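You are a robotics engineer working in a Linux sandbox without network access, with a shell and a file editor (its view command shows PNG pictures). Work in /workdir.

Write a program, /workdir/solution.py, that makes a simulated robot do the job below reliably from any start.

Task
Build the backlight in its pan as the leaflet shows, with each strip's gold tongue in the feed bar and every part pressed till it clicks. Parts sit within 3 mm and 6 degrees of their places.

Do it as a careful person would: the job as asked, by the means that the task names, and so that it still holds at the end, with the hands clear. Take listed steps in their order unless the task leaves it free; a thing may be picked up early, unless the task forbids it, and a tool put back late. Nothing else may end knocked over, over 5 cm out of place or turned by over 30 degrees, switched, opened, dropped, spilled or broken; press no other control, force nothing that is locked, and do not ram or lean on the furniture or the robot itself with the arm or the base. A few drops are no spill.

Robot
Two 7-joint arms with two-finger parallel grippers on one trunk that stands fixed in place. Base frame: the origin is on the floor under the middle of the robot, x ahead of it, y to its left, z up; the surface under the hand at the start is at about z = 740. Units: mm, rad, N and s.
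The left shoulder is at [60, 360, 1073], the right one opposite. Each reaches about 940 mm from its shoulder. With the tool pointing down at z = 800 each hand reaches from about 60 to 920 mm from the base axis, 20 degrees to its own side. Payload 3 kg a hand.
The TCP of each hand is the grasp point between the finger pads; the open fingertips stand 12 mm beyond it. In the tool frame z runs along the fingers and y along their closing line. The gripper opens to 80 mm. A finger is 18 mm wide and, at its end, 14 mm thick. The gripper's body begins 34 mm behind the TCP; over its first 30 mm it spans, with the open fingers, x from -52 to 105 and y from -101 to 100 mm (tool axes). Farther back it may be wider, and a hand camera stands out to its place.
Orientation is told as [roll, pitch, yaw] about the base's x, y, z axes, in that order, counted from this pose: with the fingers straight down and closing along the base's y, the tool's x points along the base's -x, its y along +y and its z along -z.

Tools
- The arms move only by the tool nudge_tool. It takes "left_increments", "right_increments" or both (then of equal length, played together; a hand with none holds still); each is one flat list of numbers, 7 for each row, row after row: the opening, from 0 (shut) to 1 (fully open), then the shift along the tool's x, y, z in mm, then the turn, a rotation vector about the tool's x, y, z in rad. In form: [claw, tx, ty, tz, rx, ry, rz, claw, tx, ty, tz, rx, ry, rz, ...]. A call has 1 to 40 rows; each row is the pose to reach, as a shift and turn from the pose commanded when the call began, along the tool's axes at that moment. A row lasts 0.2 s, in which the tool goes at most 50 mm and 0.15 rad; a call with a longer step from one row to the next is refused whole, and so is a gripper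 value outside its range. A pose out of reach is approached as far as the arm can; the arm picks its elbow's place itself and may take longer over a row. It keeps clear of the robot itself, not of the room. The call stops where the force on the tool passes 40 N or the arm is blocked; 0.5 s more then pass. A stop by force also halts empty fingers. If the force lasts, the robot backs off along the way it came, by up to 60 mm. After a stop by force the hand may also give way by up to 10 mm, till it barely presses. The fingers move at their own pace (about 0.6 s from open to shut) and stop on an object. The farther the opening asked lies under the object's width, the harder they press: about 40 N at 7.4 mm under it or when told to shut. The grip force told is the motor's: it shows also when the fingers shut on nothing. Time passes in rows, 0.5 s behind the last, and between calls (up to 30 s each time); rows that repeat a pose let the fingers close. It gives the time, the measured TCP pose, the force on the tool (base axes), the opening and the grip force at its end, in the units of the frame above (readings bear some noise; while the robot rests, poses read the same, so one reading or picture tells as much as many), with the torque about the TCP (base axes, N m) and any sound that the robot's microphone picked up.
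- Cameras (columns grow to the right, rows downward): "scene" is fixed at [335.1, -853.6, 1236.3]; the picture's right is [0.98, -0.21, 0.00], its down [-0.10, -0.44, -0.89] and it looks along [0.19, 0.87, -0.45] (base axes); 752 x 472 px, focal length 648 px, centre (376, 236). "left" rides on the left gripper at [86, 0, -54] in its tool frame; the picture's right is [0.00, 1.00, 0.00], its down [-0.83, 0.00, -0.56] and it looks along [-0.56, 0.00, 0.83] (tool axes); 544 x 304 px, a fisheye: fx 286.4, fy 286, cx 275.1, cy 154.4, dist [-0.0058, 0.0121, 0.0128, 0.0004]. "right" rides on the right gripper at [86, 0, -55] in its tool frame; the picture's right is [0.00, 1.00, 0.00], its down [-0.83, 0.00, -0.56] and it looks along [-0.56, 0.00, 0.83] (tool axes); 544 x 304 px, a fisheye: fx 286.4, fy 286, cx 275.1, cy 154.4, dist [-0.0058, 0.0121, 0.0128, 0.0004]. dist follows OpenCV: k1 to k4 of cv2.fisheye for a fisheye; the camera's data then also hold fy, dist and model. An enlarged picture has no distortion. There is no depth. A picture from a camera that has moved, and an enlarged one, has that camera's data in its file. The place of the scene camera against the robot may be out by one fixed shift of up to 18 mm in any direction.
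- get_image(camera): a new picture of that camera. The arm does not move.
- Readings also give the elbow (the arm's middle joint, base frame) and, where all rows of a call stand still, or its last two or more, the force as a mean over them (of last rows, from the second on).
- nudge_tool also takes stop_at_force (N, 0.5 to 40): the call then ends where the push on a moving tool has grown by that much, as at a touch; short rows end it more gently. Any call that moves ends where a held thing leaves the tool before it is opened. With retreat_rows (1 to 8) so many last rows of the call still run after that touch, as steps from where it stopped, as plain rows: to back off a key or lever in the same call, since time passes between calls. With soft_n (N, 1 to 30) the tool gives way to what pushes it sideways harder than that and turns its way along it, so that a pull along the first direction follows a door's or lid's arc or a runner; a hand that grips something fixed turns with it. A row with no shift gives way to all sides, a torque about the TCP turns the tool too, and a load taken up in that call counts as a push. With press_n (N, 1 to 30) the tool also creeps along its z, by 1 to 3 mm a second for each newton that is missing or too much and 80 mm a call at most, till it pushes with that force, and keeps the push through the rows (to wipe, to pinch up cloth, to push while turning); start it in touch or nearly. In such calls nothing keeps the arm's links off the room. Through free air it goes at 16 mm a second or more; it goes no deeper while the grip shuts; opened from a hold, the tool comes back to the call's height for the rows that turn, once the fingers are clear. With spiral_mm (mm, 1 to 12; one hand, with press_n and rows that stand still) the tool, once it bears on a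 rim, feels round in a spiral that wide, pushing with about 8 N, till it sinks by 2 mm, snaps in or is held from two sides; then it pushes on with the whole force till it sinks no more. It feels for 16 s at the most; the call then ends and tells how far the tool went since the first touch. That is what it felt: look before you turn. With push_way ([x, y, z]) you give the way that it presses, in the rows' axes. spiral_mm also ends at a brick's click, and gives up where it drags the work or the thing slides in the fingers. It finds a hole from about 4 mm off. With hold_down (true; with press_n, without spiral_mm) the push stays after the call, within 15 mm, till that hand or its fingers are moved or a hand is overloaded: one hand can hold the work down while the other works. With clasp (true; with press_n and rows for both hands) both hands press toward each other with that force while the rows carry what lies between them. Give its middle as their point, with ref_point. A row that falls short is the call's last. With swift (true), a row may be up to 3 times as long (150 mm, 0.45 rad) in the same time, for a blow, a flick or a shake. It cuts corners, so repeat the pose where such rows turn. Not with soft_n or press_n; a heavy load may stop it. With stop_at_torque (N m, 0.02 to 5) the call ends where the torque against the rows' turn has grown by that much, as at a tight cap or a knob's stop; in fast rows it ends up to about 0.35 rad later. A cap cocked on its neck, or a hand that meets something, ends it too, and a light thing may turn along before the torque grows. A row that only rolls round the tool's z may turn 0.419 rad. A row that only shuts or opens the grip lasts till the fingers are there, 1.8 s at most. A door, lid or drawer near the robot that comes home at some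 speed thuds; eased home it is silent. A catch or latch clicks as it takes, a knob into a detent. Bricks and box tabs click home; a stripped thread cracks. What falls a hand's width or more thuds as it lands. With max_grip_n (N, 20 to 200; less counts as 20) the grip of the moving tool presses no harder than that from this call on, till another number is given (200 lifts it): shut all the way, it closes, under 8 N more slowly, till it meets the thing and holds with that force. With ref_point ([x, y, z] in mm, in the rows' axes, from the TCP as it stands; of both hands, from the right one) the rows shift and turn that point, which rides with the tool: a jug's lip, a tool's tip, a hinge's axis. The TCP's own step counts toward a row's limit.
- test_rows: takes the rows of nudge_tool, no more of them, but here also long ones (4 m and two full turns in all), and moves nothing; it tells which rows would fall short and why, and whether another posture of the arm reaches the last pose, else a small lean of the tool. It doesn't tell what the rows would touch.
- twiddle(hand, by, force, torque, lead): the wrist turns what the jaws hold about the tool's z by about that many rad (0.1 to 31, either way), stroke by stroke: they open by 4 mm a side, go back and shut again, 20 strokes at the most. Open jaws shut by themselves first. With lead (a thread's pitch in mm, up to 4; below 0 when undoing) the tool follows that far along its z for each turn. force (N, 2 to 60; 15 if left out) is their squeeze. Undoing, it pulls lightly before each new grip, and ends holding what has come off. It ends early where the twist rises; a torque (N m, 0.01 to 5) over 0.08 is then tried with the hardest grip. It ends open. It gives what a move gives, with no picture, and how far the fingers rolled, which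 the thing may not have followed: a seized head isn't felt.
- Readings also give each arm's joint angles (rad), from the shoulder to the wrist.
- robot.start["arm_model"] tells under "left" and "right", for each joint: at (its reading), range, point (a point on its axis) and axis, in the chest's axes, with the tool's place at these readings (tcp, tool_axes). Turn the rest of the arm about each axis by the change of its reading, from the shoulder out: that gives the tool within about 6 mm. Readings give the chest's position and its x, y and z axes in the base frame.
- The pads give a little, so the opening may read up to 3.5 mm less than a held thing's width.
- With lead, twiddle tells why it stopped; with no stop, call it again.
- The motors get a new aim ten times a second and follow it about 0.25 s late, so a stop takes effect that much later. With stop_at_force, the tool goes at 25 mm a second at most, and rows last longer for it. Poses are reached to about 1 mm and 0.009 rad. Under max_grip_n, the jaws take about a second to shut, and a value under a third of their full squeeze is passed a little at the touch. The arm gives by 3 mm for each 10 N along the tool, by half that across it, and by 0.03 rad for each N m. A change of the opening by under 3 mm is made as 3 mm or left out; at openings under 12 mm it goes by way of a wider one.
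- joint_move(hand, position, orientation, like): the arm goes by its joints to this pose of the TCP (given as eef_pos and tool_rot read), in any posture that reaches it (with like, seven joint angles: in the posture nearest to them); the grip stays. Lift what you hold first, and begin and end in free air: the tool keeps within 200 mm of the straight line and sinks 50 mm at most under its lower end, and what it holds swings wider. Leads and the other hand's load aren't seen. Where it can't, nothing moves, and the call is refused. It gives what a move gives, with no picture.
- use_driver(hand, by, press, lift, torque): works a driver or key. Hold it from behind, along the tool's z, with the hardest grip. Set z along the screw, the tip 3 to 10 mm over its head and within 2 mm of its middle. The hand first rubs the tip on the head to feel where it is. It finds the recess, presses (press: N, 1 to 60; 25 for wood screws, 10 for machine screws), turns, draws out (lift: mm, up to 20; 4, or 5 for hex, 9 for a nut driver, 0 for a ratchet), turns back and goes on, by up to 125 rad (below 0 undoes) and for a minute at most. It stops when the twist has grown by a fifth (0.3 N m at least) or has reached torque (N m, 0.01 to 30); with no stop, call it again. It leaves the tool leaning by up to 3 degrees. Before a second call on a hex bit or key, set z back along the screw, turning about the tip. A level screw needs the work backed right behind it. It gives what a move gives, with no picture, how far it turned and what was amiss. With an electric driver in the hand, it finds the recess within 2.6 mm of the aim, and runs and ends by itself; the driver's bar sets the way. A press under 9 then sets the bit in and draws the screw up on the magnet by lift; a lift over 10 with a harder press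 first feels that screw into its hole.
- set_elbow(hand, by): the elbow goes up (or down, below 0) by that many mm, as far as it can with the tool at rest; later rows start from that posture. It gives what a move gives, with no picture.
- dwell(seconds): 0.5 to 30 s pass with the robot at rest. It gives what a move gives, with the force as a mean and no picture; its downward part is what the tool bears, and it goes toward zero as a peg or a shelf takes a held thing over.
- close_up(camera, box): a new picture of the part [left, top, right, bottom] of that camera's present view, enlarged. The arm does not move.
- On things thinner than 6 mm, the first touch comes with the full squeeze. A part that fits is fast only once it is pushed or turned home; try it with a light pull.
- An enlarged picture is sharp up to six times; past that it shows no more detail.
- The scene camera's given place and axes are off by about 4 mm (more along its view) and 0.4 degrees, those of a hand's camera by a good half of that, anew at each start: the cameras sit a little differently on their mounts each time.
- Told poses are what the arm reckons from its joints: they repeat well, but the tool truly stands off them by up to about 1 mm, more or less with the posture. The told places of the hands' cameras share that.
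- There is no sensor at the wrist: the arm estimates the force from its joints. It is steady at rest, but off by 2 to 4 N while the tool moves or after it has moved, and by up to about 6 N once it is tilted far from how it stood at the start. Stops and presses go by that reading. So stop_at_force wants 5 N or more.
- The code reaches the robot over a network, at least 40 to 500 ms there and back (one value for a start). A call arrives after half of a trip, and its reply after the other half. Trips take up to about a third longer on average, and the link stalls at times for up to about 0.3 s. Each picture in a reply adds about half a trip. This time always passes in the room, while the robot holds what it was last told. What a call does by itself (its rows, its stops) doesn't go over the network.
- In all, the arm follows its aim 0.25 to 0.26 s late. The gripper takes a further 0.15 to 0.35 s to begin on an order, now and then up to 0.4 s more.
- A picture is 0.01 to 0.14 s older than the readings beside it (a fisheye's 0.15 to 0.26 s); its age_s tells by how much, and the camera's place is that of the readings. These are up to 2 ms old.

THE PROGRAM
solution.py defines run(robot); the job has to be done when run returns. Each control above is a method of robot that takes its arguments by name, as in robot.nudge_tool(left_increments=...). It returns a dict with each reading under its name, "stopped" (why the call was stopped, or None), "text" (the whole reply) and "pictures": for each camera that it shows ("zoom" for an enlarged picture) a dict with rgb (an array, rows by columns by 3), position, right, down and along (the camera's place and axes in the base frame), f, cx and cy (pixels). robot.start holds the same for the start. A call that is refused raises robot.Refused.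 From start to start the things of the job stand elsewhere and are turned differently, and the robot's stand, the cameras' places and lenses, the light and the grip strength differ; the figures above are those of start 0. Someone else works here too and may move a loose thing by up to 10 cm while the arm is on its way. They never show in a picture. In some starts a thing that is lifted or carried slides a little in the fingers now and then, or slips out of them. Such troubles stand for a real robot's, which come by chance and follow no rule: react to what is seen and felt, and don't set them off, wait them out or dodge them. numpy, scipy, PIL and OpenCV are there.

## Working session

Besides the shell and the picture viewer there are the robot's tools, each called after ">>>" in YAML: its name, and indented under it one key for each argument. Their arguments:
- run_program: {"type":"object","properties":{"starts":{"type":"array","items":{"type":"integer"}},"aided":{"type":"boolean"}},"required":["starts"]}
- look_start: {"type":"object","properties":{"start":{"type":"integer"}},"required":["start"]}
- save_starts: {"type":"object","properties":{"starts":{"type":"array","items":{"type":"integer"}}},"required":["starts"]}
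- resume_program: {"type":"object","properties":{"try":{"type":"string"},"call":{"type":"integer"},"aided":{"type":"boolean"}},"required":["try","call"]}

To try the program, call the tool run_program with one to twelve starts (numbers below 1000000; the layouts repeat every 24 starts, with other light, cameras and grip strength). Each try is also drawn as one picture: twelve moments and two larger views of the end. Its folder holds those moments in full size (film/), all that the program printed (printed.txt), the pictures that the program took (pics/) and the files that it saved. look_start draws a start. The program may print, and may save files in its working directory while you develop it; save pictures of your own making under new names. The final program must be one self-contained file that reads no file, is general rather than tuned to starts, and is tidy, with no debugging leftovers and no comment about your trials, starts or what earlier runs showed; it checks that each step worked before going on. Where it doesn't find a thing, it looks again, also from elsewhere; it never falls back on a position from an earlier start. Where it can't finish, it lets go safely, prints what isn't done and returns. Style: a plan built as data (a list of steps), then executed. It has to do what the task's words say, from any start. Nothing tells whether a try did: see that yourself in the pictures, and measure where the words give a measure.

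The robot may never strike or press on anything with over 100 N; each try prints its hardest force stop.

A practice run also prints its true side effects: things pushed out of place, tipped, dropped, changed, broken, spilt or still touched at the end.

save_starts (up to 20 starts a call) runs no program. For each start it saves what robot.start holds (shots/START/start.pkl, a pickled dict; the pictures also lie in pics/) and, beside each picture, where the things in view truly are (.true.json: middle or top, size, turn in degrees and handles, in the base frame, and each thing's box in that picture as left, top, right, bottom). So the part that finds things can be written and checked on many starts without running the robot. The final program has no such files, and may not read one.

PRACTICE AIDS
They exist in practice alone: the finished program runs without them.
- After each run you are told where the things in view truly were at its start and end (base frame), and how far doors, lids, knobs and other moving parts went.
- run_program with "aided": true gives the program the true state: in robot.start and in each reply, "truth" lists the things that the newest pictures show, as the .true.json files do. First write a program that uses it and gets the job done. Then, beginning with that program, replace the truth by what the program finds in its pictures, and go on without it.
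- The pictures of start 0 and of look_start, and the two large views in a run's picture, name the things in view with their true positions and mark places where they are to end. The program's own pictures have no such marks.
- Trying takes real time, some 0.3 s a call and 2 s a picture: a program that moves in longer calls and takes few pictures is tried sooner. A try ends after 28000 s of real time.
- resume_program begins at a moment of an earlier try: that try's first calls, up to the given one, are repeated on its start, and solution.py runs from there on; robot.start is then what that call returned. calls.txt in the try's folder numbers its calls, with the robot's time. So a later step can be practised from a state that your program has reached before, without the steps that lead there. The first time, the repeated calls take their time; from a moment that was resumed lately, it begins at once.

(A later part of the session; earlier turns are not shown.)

>>> run_program:
  starts: [72,50,34,37,33,28,41,43,45,29,32,35]

```text
start 72: the program ran to its end; ended at 1091 s after 849 calls; force stops 1, the hardest at 46 N; side effects: none; picture: runs/016_start72/film.png
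truly, at the start (base frame, mm): green feed bar middle [469.0, 40.0, 769.0], turned 0.0 degrees; short light strip middle [639.0, 104.0, 768.0], turned 0.0 degrees; short light strip middle [639.0, 150.0, 768.0], turned -180.0 degrees; short light strip middle [639.0, 196.0, 768.0], turned 0.0 degrees; short light strip middle [639.0, -284.0, 768.0], turned -180.0 degrees; white support pin middle [450.0, -289.0, 760.0], turned -145.0 degrees; white support pin middle [503.0, 43.0, 763.0], turned 81.0 degrees; white support pin middle [443.0, -80.0, 763.0], turned 1.0 degrees; white support pin middle [512.0, -132.0, 763.0], turned 133.0 degrees; white support pin middle [472.0, -364.0, 763.0], turned -75.0 degrees; black end rail middle [637.0, -332.0, 758.0], turned -90.0 degrees; black end rail middle [637.0, -378.0, 758.0], turned -90.0 degrees; green polish jar middle [472.0, 262.0, 769.0], turned -90.0 degrees; red screen brush middle [468.0, 322.0, 785.0], turned -90.0 degrees; blue screen spray middle [472.0, -440.0, 795.0], turned -90.0 degrees; screen care caddy middle [652.0, 335.0, 755.0], turned -90.0 degrees
truly, at the end (base frame, mm): green feed bar middle [633.0, 45.0, 765.0], turned -91.0 degrees; short light strip middle [559.0, -82.0, 768.0], turned -91.0 degrees; short light strip middle [607.0, -83.0, 768.0], turned -91.0 degrees; short light strip middle [655.0, -84.0, 768.0], turned -91.0 degrees; short light strip middle [703.0, -85.0, 768.0], turned -91.0 degrees; white support pin middle [463.0, 139.0, 758.0], turned -93.0 degrees; white support pin middle [680.0, -7.0, 768.0], turned 80.0 degrees; white support pin middle [584.0, -5.0, 768.0], turned -1.0 degrees; white support pin middle [678.0, -167.0, 768.0], turned 133.0 degrees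; white support pin middle [631.0, -86.0, 768.0], turned -137.0 degrees; black end rail middle [629.0, -322.0, 758.0], turned -92.0 degrees; black end rail middle [628.0, -368.0, 758.0], turned -92.0 degrees; blue screen spray middle [472.0, -440.0, 795.0], turned -90.0 degrees; backlight pan middle [631.0, -81.0, 765.0], turned -91.0 degrees; red screen brush middle [468.0, 322.0, 785.0], turned -90.0 degrees; yellow swab tube middle [468.0, -498.0, 780.0], turned -90.0 degrees
light strip at (-72, -2) of the pan: the left arm was stopped in row 2 (left hand): the force on the tool passed its limit at 46 N (the readings are from after the stop); the commanded pose is now the measured one
support pin at (-48, -85) of the pan: no hand gets the support pin to its seat
support pin at (-48, -85) of the pan: no hand gets the support pin to its seat
support pin at (-48, -85) of the pan: no hand gets the support pin to its seat
support pin at (-48, -85) of the pan: the support pin does not go into its seat
support pin at (-48, -85) of the pan: the support pin is no longer where it was seen
support pin at (-48, -85) of the pan: the support pin is no longer where it was seen
Not done: support pin at (-48, -85) of the pan; end rail at (0, 152) of the pan; end rail at (0, -152) of the pan
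seated 9 real 1822 cpu 92

start 50: the program ran to its end; ended at 850 s after 546 calls; force stops 0; side effects: none; picture: runs/016_start50/film.png
truly, at the start (base frame, mm): green feed bar middle [319.0, 40.0, 769.0], turned 0.0 degrees; short light strip middle [489.0, 104.0, 768.0], turned 0.0 degrees; short light strip middle [489.0, 150.0, 768.0], turned -180.0 degrees; short light strip middle [489.0, 196.0, 768.0], turned 0.0 degrees; short light strip middle [489.0, -284.0, 768.0], turned -180.0 degrees; white support pin middle [288.0, -9.0, 763.0], turned -94.0 degrees; white support pin middle [359.0, -244.0, 763.0], turned -108.0 degrees; white support pin middle [375.0, -360.0, 763.0], turned 87.0 degrees; white support pin middle [350.0, -144.0, 763.0], turned 156.0 degrees; white support pin middle [266.0, -224.0, 746.0], turned 88.0 degrees; black end rail middle [487.0, -332.0, 758.0], turned -90.0 degrees; black end rail middle [565.0, -369.0, 758.0], turned 94.0 degrees; screen care caddy middle [502.0, 335.0, 755.0], turned -90.0 degrees; backlight pan middle [485.0, -90.0, 765.0], turned -90.0 degrees; caddy leaflet middle [747.0, 440.0, 873.0], turned -90.0 degrees; backlight leaflet middle [732.0, -90.0, 885.0], turned -90.0 degrees
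truly, at the end (base frame, mm): green feed bar middle [485.0, 35.0, 765.0], turned -90.0 degrees; short light strip middle [461.0, -93.0, 768.0], turned -90.0 degrees; short light strip middle [557.0, -93.0, 768.0], turned -90.0 degrees; short light strip middle [509.0, -93.0, 768.0], turned -90.0 degrees; short light strip middle [413.0, -93.0, 768.0], turned -90.0 degrees; white support pin middle [533.0, -176.0, 768.0], turned -93.0 degrees; white support pin middle [533.0, -16.0, 768.0], turned -111.0 degrees; white support pin middle [437.0, -16.0, 768.0], turned 72.0 degrees; white support pin middle [485.0, -96.0, 768.0], turned 154.0 degrees; white support pin middle [437.0, -176.0, 768.0], turned -61.0 degrees; black end rail middle [485.0, 61.0, 776.0], turned -90.0 degrees; black end rail middle [485.0, -242.0, 776.0], turned 90.0 degrees; blue screen spray middle [322.0, -440.0, 795.0], turned -90.0 degrees; yellow swab tube middle [318.0, -498.0, 780.0], turned -90.0 degrees; red screen brush middle [318.0, 322.0, 785.0], turned -90.0 degrees; grey replacement remote middle [387.0, 555.0, 749.0], turned 2.0 degrees
support pin at (-48, -85) of the pan: the support pin does not go into its seat
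end rail at (0, 152) of the pan: the end rail is not rightly in the fingers
end rail at (0, 152) of the pan: the end rail is not rightly in the fingers
Every part has clicked home.
seated 12 real 1491 cpu 55

start 34: the program ran to its end; ended at 928 s after 570 calls; force stops 1, the hardest at 40 N; side effects: none; picture: runs/016_start34/film.png
truly, at the start (base frame, mm): green feed bar middle [369.0, 40.0, 769.0], turned 0.0 degrees; short light strip middle [539.0, 104.0, 768.0], turned 0.0 degrees; short light strip middle [539.0, 150.0, 768.0], turned -180.0 degrees; short light strip middle [539.0, 196.0, 768.0], turned 0.0 degrees; short light strip middle [539.0, -284.0, 768.0], turned -180.0 degrees; white support pin middle [404.0, -93.0, 763.0], turned -139.0 degrees; white support pin middle [397.0, -192.0, 763.0], turned -164.0 degrees; white support pin middle [343.0, -230.0, 763.0], turned 123.0 degrees; white support pin middle [340.0, -94.0, 763.0], turned 116.0 degrees; white support pin middle [390.0, -118.0, 758.0], turned 113.0 degrees; black end rail middle [537.0, -332.0, 758.0], turned -90.0 degrees; black end rail middle [537.0, -378.0, 758.0], turned -90.0 degrees; orange dust blower middle [682.0, -455.0, 792.0], turned -90.0 degrees; purple screen cloth middle [513.0, -500.0, 759.0], its own corners [[445.0, -409.0, 759.0], [518.0, -491.0, 741.0], [566.0, -545.0, 741.0], [542.0, -397.0, 740.0]], 24% lying open; blue screen spray middle [372.0, -440.0, 795.0], turned -90.0 degrees; backlight pan middle [535.0, -90.0, 765.0], turned -90.0 degrees
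truly, at the end (base frame, mm): green feed bar middle [535.0, 36.0, 765.0], turned -90.0 degrees; short light strip middle [511.0, -92.0, 768.0], turned -90.0 degrees; short light strip middle [607.0, -92.0, 768.0], turned -90.0 degrees; short light strip middle [559.0, -92.0, 768.0], turned -90.0 degrees; short light strip middle [463.0, -92.0, 768.0], turned -90.0 degrees; white support pin middle [583.0, -15.0, 768.0], turned -170.0 degrees; white support pin middle [583.0, -175.0, 768.0], turned -165.0 degrees; white support pin middle [487.0, -175.0, 768.0], turned 171.0 degrees; white support pin middle [535.0, -95.0, 768.0], turned 101.0 degrees; white support pin middle [487.0, -15.0, 768.0], turned 42.0 degrees; black end rail middle [535.0, 61.0, 776.0], turned -90.0 degrees; black end rail middle [535.0, -242.0, 776.0], turned -90.0 degrees; blue screen spray middle [372.0, -440.0, 795.0], turned -90.0 degrees; yellow swab tube middle [368.0, -498.0, 780.0], turned -90.0 degrees; red screen brush middle [368.0, 322.0, 785.0], turned -90.0 degrees; grey replacement remote middle [437.0, 555.0, 749.0], turned 2.0 degrees
light strip at (-72, -2) of the pan: the right arm was stopped in row 17 (right hand): the force on the tool passed its limit at 40 N (the readings are from after the stop); the commanded pose is now the measured one
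support pin at (0, -5) of the pan: the support pin did not click home
support pin at (0, -5) of the pan: the left arm does not get to its goal
support pin at (-48, 75) of the pan: the support pin is not rightly in the fingers
Every part has clicked home.
seated 12 real 1595 cpu 71

start 37: the program ran to its end; ended at 816 s after 456 calls; force stops 5, the hardest at 47 N; side effects: none; picture: runs/016_start37/film.png
truly, at the start (base frame, mm): green feed bar middle [519.0, 40.0, 769.0], turned 0.0 degrees; short light strip middle [689.0, 104.0, 768.0], turned 0.0 degrees; short light strip middle [689.0, 150.0, 768.0], turned -180.0 degrees; short light strip middle [689.0, 196.0, 768.0], turned 0.0 degrees; short light strip middle [689.0, -284.0, 768.0], turned -180.0 degrees; white support pin middle [543.0, -339.0, 763.0], turned 23.0 degrees; white support pin middle [543.0, -149.0, 763.0], turned 107.0 degrees; white support pin middle [554.0, -375.0, 763.0], turned -3.0 degrees; white support pin middle [514.0, -92.0, 763.0], turned 95.0 degrees; white support pin middle [470.0, -315.0, 746.0], turned -147.0 degrees; black end rail middle [687.0, -332.0, 758.0], turned -90.0 degrees; black end rail middle [687.0, -378.0, 758.0], turned -90.0 degrees; green polish jar middle [522.0, 262.0, 769.0], turned -90.0 degrees; red screen brush middle [518.0, 322.0, 785.0], turned -90.0 degrees; blue screen spray middle [522.0, -440.0, 795.0], turned -90.0 degrees; screen care caddy middle [702.0, 335.0, 755.0], turned -90.0 degrees
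truly, at the end (base frame, mm): green feed bar middle [685.0, 36.0, 765.0], turned 90.0 degrees; short light strip middle [613.0, -92.0, 768.0], turned -90.0 degrees; short light strip middle [661.0, -92.0, 768.0], turned -90.0 degrees; short light strip middle [709.0, -92.0, 768.0], turned -90.0 degrees; short light strip middle [757.0, -92.0, 768.0], turned -90.0 degrees; white support pin middle [733.0, -15.0, 768.0], turned -12.0 degrees; white support pin middle [539.0, -156.0, 763.0], turned 103.0 degrees; white support pin middle [552.0, -377.0, 763.0], turned 3.0 degrees; white support pin middle [517.0, -104.0, 759.0], turned 60.0 degrees; white support pin middle [470.0, -315.0, 746.0], turned -147.0 degrees; black end rail middle [687.0, -332.0, 758.0], turned -90.0 degrees; black end rail middle [687.0, -378.0, 758.0], turned -90.0 degrees; yellow swab tube middle [518.0, -498.0, 780.0], turned -90.0 degrees; blue screen spray middle [522.0, -440.0, 795.0], turned -90.0 degrees; red screen brush middle [518.0, 322.0, 785.0], turned -90.0 degrees; grey replacement remote middle [587.0, 555.0, 749.0], turned 2.0 degrees
light strip at (-72, -2) of the pan: the left arm was stopped in row 4 (left hand): the force on the tool passed its limit at 42 N (the readings are from after the stop); the commanded pose is now the measured one
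support pin at (48, 75) of the pan: the support pin did not click home
support pin at (48, 75) of the pan: the right arm does not get to its goal
support pin at (48, 75) of the pan: the right arm was stopped in row 4 (right hand): the force on the tool passed its limit at 44 N (the readings are from after the stop); the commanded pose is now the measured one
support pin at (48, 75) of the pan: the right arm was stopped in row 3 (right hand): the force on the tool passed its limit at 45 N (the readings are from after the stop); the commanded pose is now the measured one
support pin at (48, 75) of the pan: the right arm was stopped in row 2 (right hand): the force on the tool passed its limit at 44 N (the readings are from after the stop); the commanded pose is now the measured one
support pin at (48, 75) of the pan: the right arm was stopped in row 3 (right hand): the force on the tool passed its limit at 47 N (the readings are from after the stop); the commanded pose is now the measured one
Not done: support pin at (48, 75) of the pan; support pin at (48, -85) of the pan; support pin at (0, -5) of the pan; support pin at (-48, 75) of the pan; support pin at (-48, -85) of the pan; end rail at (0, 152) of the pan; end rail at (0, -152) of the pan
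seated 5 real 1349 cpu 71

start 33: the program ran to its end; ended at 562 s after 312 calls; force stops 0; side effects: none; picture: runs/016_start33/film.png
truly, at the start (base frame, mm): green feed bar middle [519.0, 190.0, 769.0], turned 0.0 degrees; short light strip middle [689.0, 254.0, 768.0], turned 0.0 degrees; short light strip middle [689.0, 300.0, 768.0], turned -180.0 degrees; short light strip middle [689.0, 346.0, 768.0], turned 0.0 degrees; short light strip middle [689.0, -134.0, 768.0], turned -180.0 degrees; white support pin middle [554.0, -37.0, 763.0], turned 97.0 degrees; white support pin middle [546.0, -83.0, 763.0], turned -39.0 degrees; white support pin middle [488.0, 25.0, 763.0], turned -128.0 degrees; white support pin middle [536.0, -188.0, 763.0], turned 77.0 degrees; white support pin middle [565.0, -221.0, 763.0], turned -11.0 degrees; black end rail middle [685.0, -172.0, 758.0], turned 84.0 degrees; black end rail middle [696.0, -228.0, 758.0], turned -94.0 degrees; blue screen spray middle [522.0, -290.0, 795.0], turned -90.0 degrees; green polish jar middle [522.0, 412.0, 769.0], turned -90.0 degrees; red screen brush middle [518.0, 472.0, 785.0], turned -90.0 degrees; yellow swab tube middle [518.0, -348.0, 780.0], turned -90.0 degrees
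truly, at the end (base frame, mm): green feed bar middle [685.0, 186.0, 765.0], turned 90.0 degrees; short light strip middle [661.0, 58.0, 768.0], turned -90.0 degrees; short light strip middle [709.0, 58.0, 768.0], turned -90.0 degrees; short light strip middle [757.0, 58.0, 768.0], turned -90.0 degrees; short light strip middle [613.0, 58.0, 768.0], turned -90.0 degrees; white support pin middle [637.0, 135.0, 768.0], turned 96.0 degrees; white support pin middle [733.0, -25.0, 768.0], turned -41.0 degrees; white support pin middle [637.0, -25.0, 768.0], turned -130.0 degrees; white support pin middle [685.0, 55.0, 768.0], turned 121.0 degrees; white support pin middle [733.0, 135.0, 768.0], turned -26.0 degrees; black end rail middle [685.0, 212.0, 776.0], turned 90.0 degrees; black end rail middle [685.0, -91.0, 776.0], turned -90.0 degrees; red screen brush middle [518.0, 472.0, 785.0], turned -90.0 degrees; green polish jar middle [522.0, 412.0, 769.0], turned -90.0 degrees; yellow swab tube middle [518.0, -348.0, 780.0], turned -90.0 degrees; blue screen spray middle [522.0, -290.0, 795.0], turned -90.0 degrees
Every part has clicked home.
seated 12 real 915 cpu 31

start 28: the program ran to its end; ended at 720 s after 402 calls; force stops 0; side effects: none; picture: runs/016_start28/film.png
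truly, at the start (base frame, mm): green feed bar middle [469.0, 140.0, 769.0], turned 0.0 degrees; short light strip middle [639.0, 204.0, 768.0], turned 0.0 degrees; short light strip middle [639.0, 250.0, 768.0], turned -180.0 degrees; short light strip middle [639.0, 296.0, 768.0], turned 0.0 degrees; short light strip middle [639.0, -184.0, 768.0], turned -180.0 degrees; white support pin middle [512.0, 163.0, 763.0], turned 22.0 degrees; white support pin middle [511.0, -58.0, 763.0], turned 63.0 degrees; white support pin middle [519.0, -258.0, 763.0], turned -65.0 degrees; white support pin middle [515.0, -96.0, 763.0], turned 37.0 degrees; white support pin middle [472.0, -133.0, 763.0], turned 84.0 degrees; black end rail middle [637.0, -232.0, 758.0], turned -90.0 degrees; black end rail middle [637.0, -278.0, 758.0], turned -90.0 degrees; blue screen spray middle [472.0, -340.0, 795.0], turned -90.0 degrees; yellow swab tube middle [468.0, -398.0, 780.0], turned -90.0 degrees; purple screen cloth middle [613.0, -400.0, 759.0], its own corners [[545.0, -309.0, 759.0], [618.0, -391.0, 741.0], [666.0, -445.0, 741.0], [641.0, -297.0, 740.0]], 24% lying open; backlight pan middle [635.0, 10.0, 765.0], turned -90.0 degrees
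truly, at the end (base frame, mm): green feed bar middle [635.0, 137.0, 765.0], turned 90.0 degrees; short light strip middle [611.0, 9.0, 768.0], turned -90.0 degrees; short light strip middle [659.0, 9.0, 768.0], turned -90.0 degrees; short light strip middle [707.0, 9.0, 768.0], turned -90.0 degrees; short light strip middle [563.0, 9.0, 768.0], turned -90.0 degrees; white support pin middle [683.0, -74.0, 768.0], turned 23.0 degrees; white support pin middle [587.0, -74.0, 768.0], turned 103.0 degrees; white support pin middle [635.0, 6.0, 768.0], turned -77.0 degrees; white support pin middle [683.0, 86.0, 768.0], turned 41.0 degrees; white support pin middle [587.0, 86.0, 768.0], turned -20.0 degrees; black end rail middle [635.0, 162.0, 776.0], turned -90.0 degrees; black end rail middle [635.0, -141.0, 776.0], turned -90.0 degrees; red screen brush middle [468.0, 422.0, 785.0], turned -90.0 degrees; yellow swab tube middle [468.0, -398.0, 780.0], turned -90.0 degrees; blue screen spray middle [472.0, -340.0, 795.0], turned -90.0 degrees; green polish jar middle [472.0, 362.0, 769.0], turned -90.0 degrees
support pin at (-48, -85) of the pan: no support pin is to be seen
Every part has clicked home.
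seated 12 real 1147 cpu 42

start 41: the program ran to its end; ended at 521 s after 319 calls; force stops 0; side effects: none; picture: runs/016_start41/film.png
truly, at the start (base frame, mm): green feed bar middle [419.0, 40.0, 769.0], turned 0.0 degrees; short light strip middle [589.0, 104.0, 768.0], turned 0.0 degrees; short light strip middle [589.0, 150.0, 768.0], turned -180.0 degrees; short light strip middle [589.0, 196.0, 768.0], turned 0.0 degrees; short light strip middle [589.0, -284.0, 768.0], turned -180.0 degrees; white support pin middle [388.0, 59.0, 763.0], turned -114.0 degrees; white support pin middle [419.0, -80.0, 763.0], turned -137.0 degrees; white support pin middle [461.0, -54.0, 763.0], turned -88.0 degrees; white support pin middle [384.0, -87.0, 763.0], turned 110.0 degrees; white support pin middle [427.0, -347.0, 763.0], turned 138.0 degrees; black end rail middle [587.0, -332.0, 758.0], turned -90.0 degrees; black end rail middle [587.0, -378.0, 758.0], turned -90.0 degrees; blue screen spray middle [422.0, -440.0, 795.0], turned -90.0 degrees; screen care caddy middle [602.0, 335.0, 755.0], turned -90.0 degrees; backlight pan middle [585.0, -90.0, 765.0], turned -90.0 degrees; yellow swab tube middle [418.0, -498.0, 780.0], turned -90.0 degrees
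truly, at the end (base frame, mm): green feed bar middle [585.0, 37.0, 765.0], turned -90.0 degrees; short light strip middle [561.0, -91.0, 768.0], turned -90.0 degrees; short light strip middle [657.0, -91.0, 768.0], turned -90.0 degrees; short light strip middle [609.0, -91.0, 768.0], turned -90.0 degrees; short light strip middle [513.0, -91.0, 768.0], turned -90.0 degrees; white support pin middle [537.0, -14.0, 768.0], turned -117.0 degrees; white support pin middle [633.0, -174.0, 768.0], turned -140.0 degrees; white support pin middle [633.0, -14.0, 768.0], turned -86.0 degrees; white support pin middle [537.0, -174.0, 768.0], turned 111.0 degrees; white support pin middle [585.0, -94.0, 768.0], turned 94.0 degrees; black end rail middle [585.0, 62.0, 776.0], turned -90.0 degrees; black end rail middle [585.0, -241.0, 776.0], turned -90.0 degrees; blue screen spray middle [422.0, -440.0, 795.0], turned -90.0 degrees; yellow swab tube middle [418.0, -498.0, 780.0], turned -90.0 degrees; red screen brush middle [418.0, 322.0, 785.0], turned -90.0 degrees; grey replacement remote middle [487.0, 555.0, 749.0], turned 2.0 degrees
Every part has clicked home.
seated 12 real 936 cpu 27

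start 43: the program ran to its end; ended at 1081 s after 534 calls; force stops 1, the hardest at 40 N; side effects: none; picture: runs/016_start43/film.png
truly, at the start (base frame, mm): green feed bar middle [519.0, 140.0, 769.0], turned 0.0 degrees; short light strip middle [689.0, 204.0, 768.0], turned 0.0 degrees; short light strip middle [689.0, 250.0, 768.0], turned -180.0 degrees; short light strip middle [689.0, 296.0, 768.0], turned 0.0 degrees; short light strip middle [689.0, -184.0, 768.0], turned -180.0 degrees; white support pin middle [507.0, 10.0, 763.0], turned -168.0 degrees; white support pin middle [563.0, 116.0, 763.0], turned 121.0 degrees; white support pin middle [560.0, 60.0, 763.0], turned -173.0 degrees; white support pin middle [536.0, -233.0, 763.0], turned -60.0 degrees; white support pin middle [559.0, -12.0, 763.0], turned -33.0 degrees; black end rail middle [687.0, -232.0, 758.0], turned -90.0 degrees; black end rail middle [687.0, -278.0, 758.0], turned -90.0 degrees; red screen brush middle [518.0, 422.0, 785.0], turned -90.0 degrees; green polish jar middle [522.0, 362.0, 769.0], turned -90.0 degrees; blue screen spray middle [522.0, -340.0, 795.0], turned -90.0 degrees; purple screen cloth middle [663.0, -400.0, 759.0], its own corners [[595.0, -309.0, 759.0], [668.0, -391.0, 741.0], [716.0, -445.0, 741.0], [691.0, -297.0, 740.0]], 24% lying open
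truly, at the end (base frame, mm): green feed bar middle [685.0, 137.0, 765.0], turned 91.0 degrees; short light strip middle [661.0, 8.0, 768.0], turned -90.0 degrees; short light strip middle [709.0, 9.0, 768.0], turned -90.0 degrees; short light strip middle [757.0, 9.0, 768.0], turned -90.0 degrees; short light strip middle [613.0, 8.0, 768.0], turned -90.0 degrees; white support pin middle [643.0, -92.0, 764.0], turned -162.0 degrees; white support pin middle [685.0, 6.0, 768.0], turned 120.0 degrees; white support pin middle [733.0, -74.0, 768.0], turned -173.0 degrees; white support pin middle [637.0, 85.0, 768.0], turned -14.0 degrees; white support pin middle [733.0, 86.0, 768.0], turned -30.0 degrees; black end rail middle [687.0, -232.0, 758.0], turned -90.0 degrees; black end rail middle [687.0, -278.0, 758.0], turned -90.0 degrees; red screen brush middle [518.0, 422.0, 785.0], turned -90.0 degrees; yellow swab tube middle [518.0, -398.0, 780.0], turned -90.0 degrees; blue screen spray middle [522.0, -340.0, 795.0], turned -90.0 degrees; green polish jar middle [522.0, 362.0, 769.0], turned -90.0 degrees
support pin at (-48, -85) of the pan: the support pin did not click home
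support pin at (-48, -85) of the pan: the right arm was stopped in row 1 (right hand): the force on the tool passed its limit at 40 N (the readings are from after the stop); the commanded pose is now the measured one
support pin at (-48, -85) of the pan: the support pin is not rightly in the fingers
support pin at (-48, -85) of the pan: the fingers met something on their way down to the support pin
support pin at (-48, -85) of the pan: the fingers met something on their way down to the support pin
support pin at (-48, -85) of the pan: the fingers met something on their way down to the support pin
Not done: support pin at (-48, -85) of the pan; end rail at (0, 152) of the pan; end rail at (0, -152) of the pan
seated 9 real 1568 cpu 83

start 45: the program ran to its end; ended at 659 s after 369 calls; force stops 0; side effects: none; picture: runs/016_start45/film.png
truly, at the start (base frame, mm): green feed bar middle [319.0, 140.0, 769.0], turned 0.0 degrees; short light strip middle [489.0, 204.0, 768.0], turned 0.0 degrees; short light strip middle [489.0, 250.0, 768.0], turned -180.0 degrees; short light strip middle [489.0, 296.0, 768.0], turned 0.0 degrees; short light strip middle [489.0, -184.0, 768.0], turned -180.0 degrees; white support pin middle [287.0, 116.0, 763.0], turned -25.0 degrees; white support pin middle [352.0, -259.0, 763.0], turned 22.0 degrees; white support pin middle [284.0, 76.0, 763.0], turned 84.0 degrees; white support pin middle [328.0, -93.0, 763.0], turned 107.0 degrees; white support pin middle [287.0, -47.0, 763.0], turned -174.0 degrees; black end rail middle [487.0, -232.0, 758.0], turned -90.0 degrees; black end rail middle [487.0, -278.0, 758.0], turned -90.0 degrees; backlight leaflet middle [732.0, 10.0, 885.0], turned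 -90.0 degrees; orange dust blower middle [632.0, -355.0, 792.0], turned -90.0 degrees; screen care caddy middle [502.0, 435.0, 755.0], turned -90.0 degrees; green job board middle [557.0, 10.0, 752.0], turned -90.0 degrees
truly, at the end (base frame, mm): green feed bar middle [485.0, 137.0, 765.0], turned -90.0 degrees; short light strip middle [461.0, 9.0, 768.0], turned -90.0 degrees; short light strip middle [509.0, 9.0, 768.0], turned -90.0 degrees; short light strip middle [557.0, 9.0, 768.0], turned -90.0 degrees; short light strip middle [413.0, 9.0, 768.0], turned -90.0 degrees; white support pin middle [437.0, 86.0, 768.0], turned -25.0 degrees; white support pin middle [533.0, 86.0, 768.0], turned -8.0 degrees; white support pin middle [485.0, 6.0, 768.0], turned 83.0 degrees; white support pin middle [533.0, -74.0, 768.0], turned 18.0 degrees; white support pin middle [437.0, -74.0, 768.0], turned -171.0 degrees; black end rail middle [485.0, 162.0, 776.0], turned -90.0 degrees; black end rail middle [485.0, -141.0, 776.0], turned -90.0 degrees; red screen brush middle [318.0, 422.0, 785.0], turned -90.0 degrees; yellow swab tube middle [318.0, -398.0, 780.0], turned -90.0 degrees; blue screen spray middle [322.0, -340.0, 795.0], turned -90.0 degrees; green polish jar middle [322.0, 362.0, 769.0], turned -90.0 degrees
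end rail at (0, 152) of the pan: the end rail did not click home
Every part has clicked home.
seated 12 real 1158 cpu 39

start 29: the program ran to its end; ended at 709 s after 414 calls; force stops 1, the hardest at 45 N; side effects: none; picture: runs/016_start29/film.png
truly, at the start (base frame, mm): green feed bar middle [469.0, 40.0, 769.0], turned 0.0 degrees; short light strip middle [639.0, 104.0, 768.0], turned 0.0 degrees; short light strip middle [639.0, 150.0, 768.0], turned -180.0 degrees; short light strip middle [639.0, 196.0, 768.0], turned 0.0 degrees; short light strip middle [639.0, -284.0, 768.0], turned -180.0 degrees; white support pin middle [540.0, -333.0, 763.0], turned 87.0 degrees; white support pin middle [568.0, -337.0, 763.0], turned 1.0 degrees; white support pin middle [508.0, -95.0, 763.0], turned -58.0 degrees; white support pin middle [491.0, -126.0, 763.0], turned -18.0 degrees; white support pin middle [437.0, -199.0, 763.0], turned -142.0 degrees; black end rail middle [684.0, -333.0, 758.0], turned 81.0 degrees; black end rail middle [637.0, -378.0, 758.0], turned -90.0 degrees; blue screen spray middle [472.0, -440.0, 795.0], turned -90.0 degrees; yellow swab tube middle [468.0, -498.0, 780.0], turned -90.0 degrees; green polish jar middle [472.0, 262.0, 769.0], turned -90.0 degrees; red screen brush middle [468.0, 322.0, 785.0], turned -90.0 degrees
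truly, at the end (base frame, mm): green feed bar middle [635.0, 37.0, 765.0], turned -90.0 degrees; short light strip middle [611.0, -91.0, 768.0], turned -90.0 degrees; short light strip middle [563.0, -91.0, 768.0], turned -90.0 degrees; short light strip middle [659.0, -91.0, 768.0], turned -90.0 degrees; short light strip middle [707.0, -91.0, 768.0], turned -90.0 degrees; white support pin middle [587.0, -14.0, 768.0], turned 85.0 degrees; white support pin middle [683.0, -14.0, 768.0], turned 4.0 degrees; white support pin middle [683.0, -174.0, 768.0], turned -74.0 degrees; white support pin middle [635.0, -94.0, 768.0], turned -18.0 degrees; white support pin middle [587.0, -174.0, 768.0], turned -141.0 degrees; black end rail middle [635.0, 62.0, 776.0], turned 90.0 degrees; black end rail middle [635.0, -241.0, 776.0], turned -90.0 degrees; blue screen spray middle [472.0, -440.0, 795.0], turned -90.0 degrees; yellow swab tube middle [468.0, -498.0, 780.0], turned -90.0 degrees; red screen brush middle [468.0, 322.0, 785.0], turned -90.0 degrees; grey replacement remote middle [537.0, 555.0, 749.0], turned 2.0 degrees
light strip at (-72, -2) of the pan: the left arm was stopped in row 2 (left hand): the force on the tool passed its limit at 45 N (the readings are from after the stop); the commanded pose is now the measured one
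support pin at (48, 75) of the pan: the support pin did not click home
Every part has clicked home.
seated 12 real 1190 cpu 50

start 32: the program ran to its end; ended at 837 s after 495 calls; force stops 4, the hardest at 54 N; side effects: none; picture: runs/016_start32/film.png
truly, at the start (base frame, mm): green feed bar middle [319.0, 90.0, 769.0], turned 0.0 degrees; short light strip middle [489.0, 154.0, 768.0], turned 0.0 degrees; short light strip middle [489.0, 200.0, 768.0], turned -180.0 degrees; short light strip middle [489.0, 246.0, 768.0], turned 0.0 degrees; short light strip middle [489.0, -234.0, 768.0], turned -180.0 degrees; white support pin middle [341.0, -54.0, 763.0], turned -9.0 degrees; white support pin middle [326.0, -196.0, 763.0], turned 31.0 degrees; white support pin middle [363.0, -129.0, 763.0], turned -18.0 degrees; white support pin middle [285.0, -178.0, 763.0], turned 58.0 degrees; white support pin middle [362.0, -158.0, 763.0], turned -87.0 degrees; black end rail middle [487.0, -282.0, 758.0], turned -90.0 degrees; black end rail middle [487.0, -328.0, 758.0], turned -90.0 degrees; orange dust blower middle [632.0, -405.0, 792.0], turned -90.0 degrees; backlight leaflet middle [732.0, -40.0, 885.0], turned -90.0 degrees; caddy leaflet middle [747.0, 490.0, 873.0], turned -90.0 degrees; purple screen cloth middle [463.0, -450.0, 759.0], its own corners [[395.0, -359.0, 759.0], [468.0, -441.0, 741.0], [516.0, -495.0, 741.0], [492.0, -347.0, 740.0]], 24% lying open
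truly, at the end (base frame, mm): green feed bar middle [485.0, 86.0, 765.0], turned -90.0 degrees; short light strip middle [413.0, -42.0, 768.0], turned -90.0 degrees; short light strip middle [557.0, -42.0, 768.0], turned -90.0 degrees; short light strip middle [509.0, -42.0, 768.0], turned -90.0 degrees; short light strip middle [461.0, -42.0, 768.0], turned -90.0 degrees; white support pin middle [533.0, 35.0, 768.0], turned -10.0 degrees; white support pin middle [533.0, -125.0, 768.0], turned -31.0 degrees; white support pin middle [378.0, -128.0, 758.0], turned 168.0 degrees; white support pin middle [485.0, -45.0, 768.0], turned 58.0 degrees; white support pin middle [375.0, -151.0, 759.0], turned -34.0 degrees; black end rail middle [487.0, -282.0, 758.0], turned -90.0 degrees; black end rail middle [487.0, -328.0, 758.0], turned -90.0 degrees; yellow swab tube middle [318.0, -448.0, 780.0], turned -90.0 degrees; blue screen spray middle [322.0, -390.0, 795.0], turned -90.0 degrees; red screen brush middle [318.0, 372.0, 785.0], turned -90.0 degrees; purple screen cloth middle [463.0, -450.0, 759.0], its own corners [[395.0, -359.0, 759.0], [468.0, -441.0, 741.0], [516.0, -495.0, 741.0], [492.0, -347.0, 740.0]], 24% lying open
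support pin at (48, 75) of the pan: the fingers met something on their way down to the support pin
support pin at (48, -85) of the pan: the support pin is not rightly in the fingers
support pin at (-48, 75) of the pan: the right arm was stopped in row 2 (right hand): the force on the tool passed its limit at 50 N (the readings are from after the stop); the commanded pose is now the measured one
support pin at (-48, 75) of the pan: the left arm was stopped in row 2 (left hand): the force on the tool passed its limit at 48 N (the readings are from after the stop); the commanded pose is now the measured one
support pin at (-48, 75) of the pan: the fingers met something on their way down to the support pin
support pin at (-48, 75) of the pan: the left arm was stopped in row 3 (left hand): the force on the tool passed its limit at 40 N (the readings are from after the stop); the commanded pose is now the measured one
support pin at (-48, 75) of the pan: the support pin is no longer where it was seen
support pin at (-48, 75) of the pan: the right arm was stopped in row 2 (right hand): the force on the tool passed its limit at 54 N (the readings are from after the stop); the commanded pose is now the measured one
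Not done: support pin at (-48, 75) of the pan; support pin at (-48, -85) of the pan; end rail at (0, 152) of the pan; end rail at (0, -152) of the pan
seated 8 real 1333 cpu 90

start 35: the program ran to its end; ended at 797 s after 445 calls; force stops 0; side effects: none; picture: runs/016_start35/film.png
truly, at the start (base frame, mm): green feed bar middle [519.0, 40.0, 769.0], turned 0.0 degrees; short light strip middle [689.0, 104.0, 768.0], turned 0.0 degrees; short light strip middle [689.0, 150.0, 768.0], turned -180.0 degrees; short light strip middle [689.0, 196.0, 768.0], turned 0.0 degrees; short light strip middle [689.0, -284.0, 768.0], turned -180.0 degrees; white support pin middle [497.0, -153.0, 763.0], turned -30.0 degrees; white support pin middle [550.0, -35.0, 763.0], turned -6.0 degrees; white support pin middle [491.0, -303.0, 763.0], turned -159.0 degrees; white support pin middle [558.0, -108.0, 763.0], turned 172.0 degrees; white support pin middle [516.0, -374.0, 763.0], turned -138.0 degrees; black end rail middle [687.0, -332.0, 758.0], turned -90.0 degrees; black end rail middle [687.0, -378.0, 758.0], turned -90.0 degrees; blue screen spray middle [522.0, -440.0, 795.0], turned -90.0 degrees; yellow swab tube middle [518.0, -498.0, 780.0], turned -90.0 degrees; purple screen cloth middle [663.0, -500.0, 759.0], its own corners [[595.0, -409.0, 759.0], [668.0, -491.0, 741.0], [716.0, -545.0, 741.0], [692.0, -397.0, 740.0]], 24% lying open; red screen brush middle [518.0, 322.0, 785.0], turned -90.0 degrees
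truly, at the end (base frame, mm): green feed bar middle [685.0, 37.0, 765.0], turned 90.0 degrees; short light strip middle [709.0, -91.0, 768.0], turned -90.0 degrees; short light strip middle [613.0, -91.0, 768.0], turned -90.0 degrees; short light strip middle [661.0, -91.0, 768.0], turned -90.0 degrees; short light strip middle [757.0, -91.0, 768.0], turned -90.0 degrees; white support pin middle [637.0, -14.0, 768.0], turned -30.0 degrees; white support pin middle [733.0, -14.0, 768.0], turned 10.0 degrees; white support pin middle [637.0, -174.0, 768.0], turned -130.0 degrees; white support pin middle [733.0, -174.0, 768.0], turned 172.0 degrees; white support pin middle [685.0, -94.0, 768.0], turned 162.0 degrees; black end rail middle [685.0, 62.0, 776.0], turned -90.0 degrees; black end rail middle [685.0, -241.0, 776.0], turned -90.0 degrees; yellow swab tube middle [518.0, -498.0, 780.0], turned -90.0 degrees; blue screen spray middle [522.0, -440.0, 795.0], turned -90.0 degrees; red screen brush middle [518.0, 322.0, 785.0], turned -90.0 degrees; grey replacement remote middle [587.0, 555.0, 749.0], turned 2.0 degrees
support pin at (-48, -85) of the pan: the support pin is no longer where it was seen
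support pin at (-48, -85) of the pan: the support pin does not go into its seat
Every part has clicked home.
seated 12 real 1244 cpu 46
```

```bash
cd /workdir && ls && wc -l src/*.py
```

```text
__pycache__
base.py
build.sh
cal.pkl
cal0.py
dev.py
dims.py
p_survey.py
pics
runs
shots
solution.py
src
src_014
start0
stats.py
sweep.py
t1.py
t10.py
t2.py
t3.py
t4.py
t5.py
t6.py
t7.py
t8.py
t9.py
tt.py
vis.py
x_drop.py
   83 src/a_geom.py
  208 src/b_models.py
  155 src/c_view.py
  241 src/d_find.py
  113 src/e_arm.py
  134 src/f_bench.py
  346 src/g_job.py
    5 src/h_run.py
   37 src/z_dev.py
 1322 total
```

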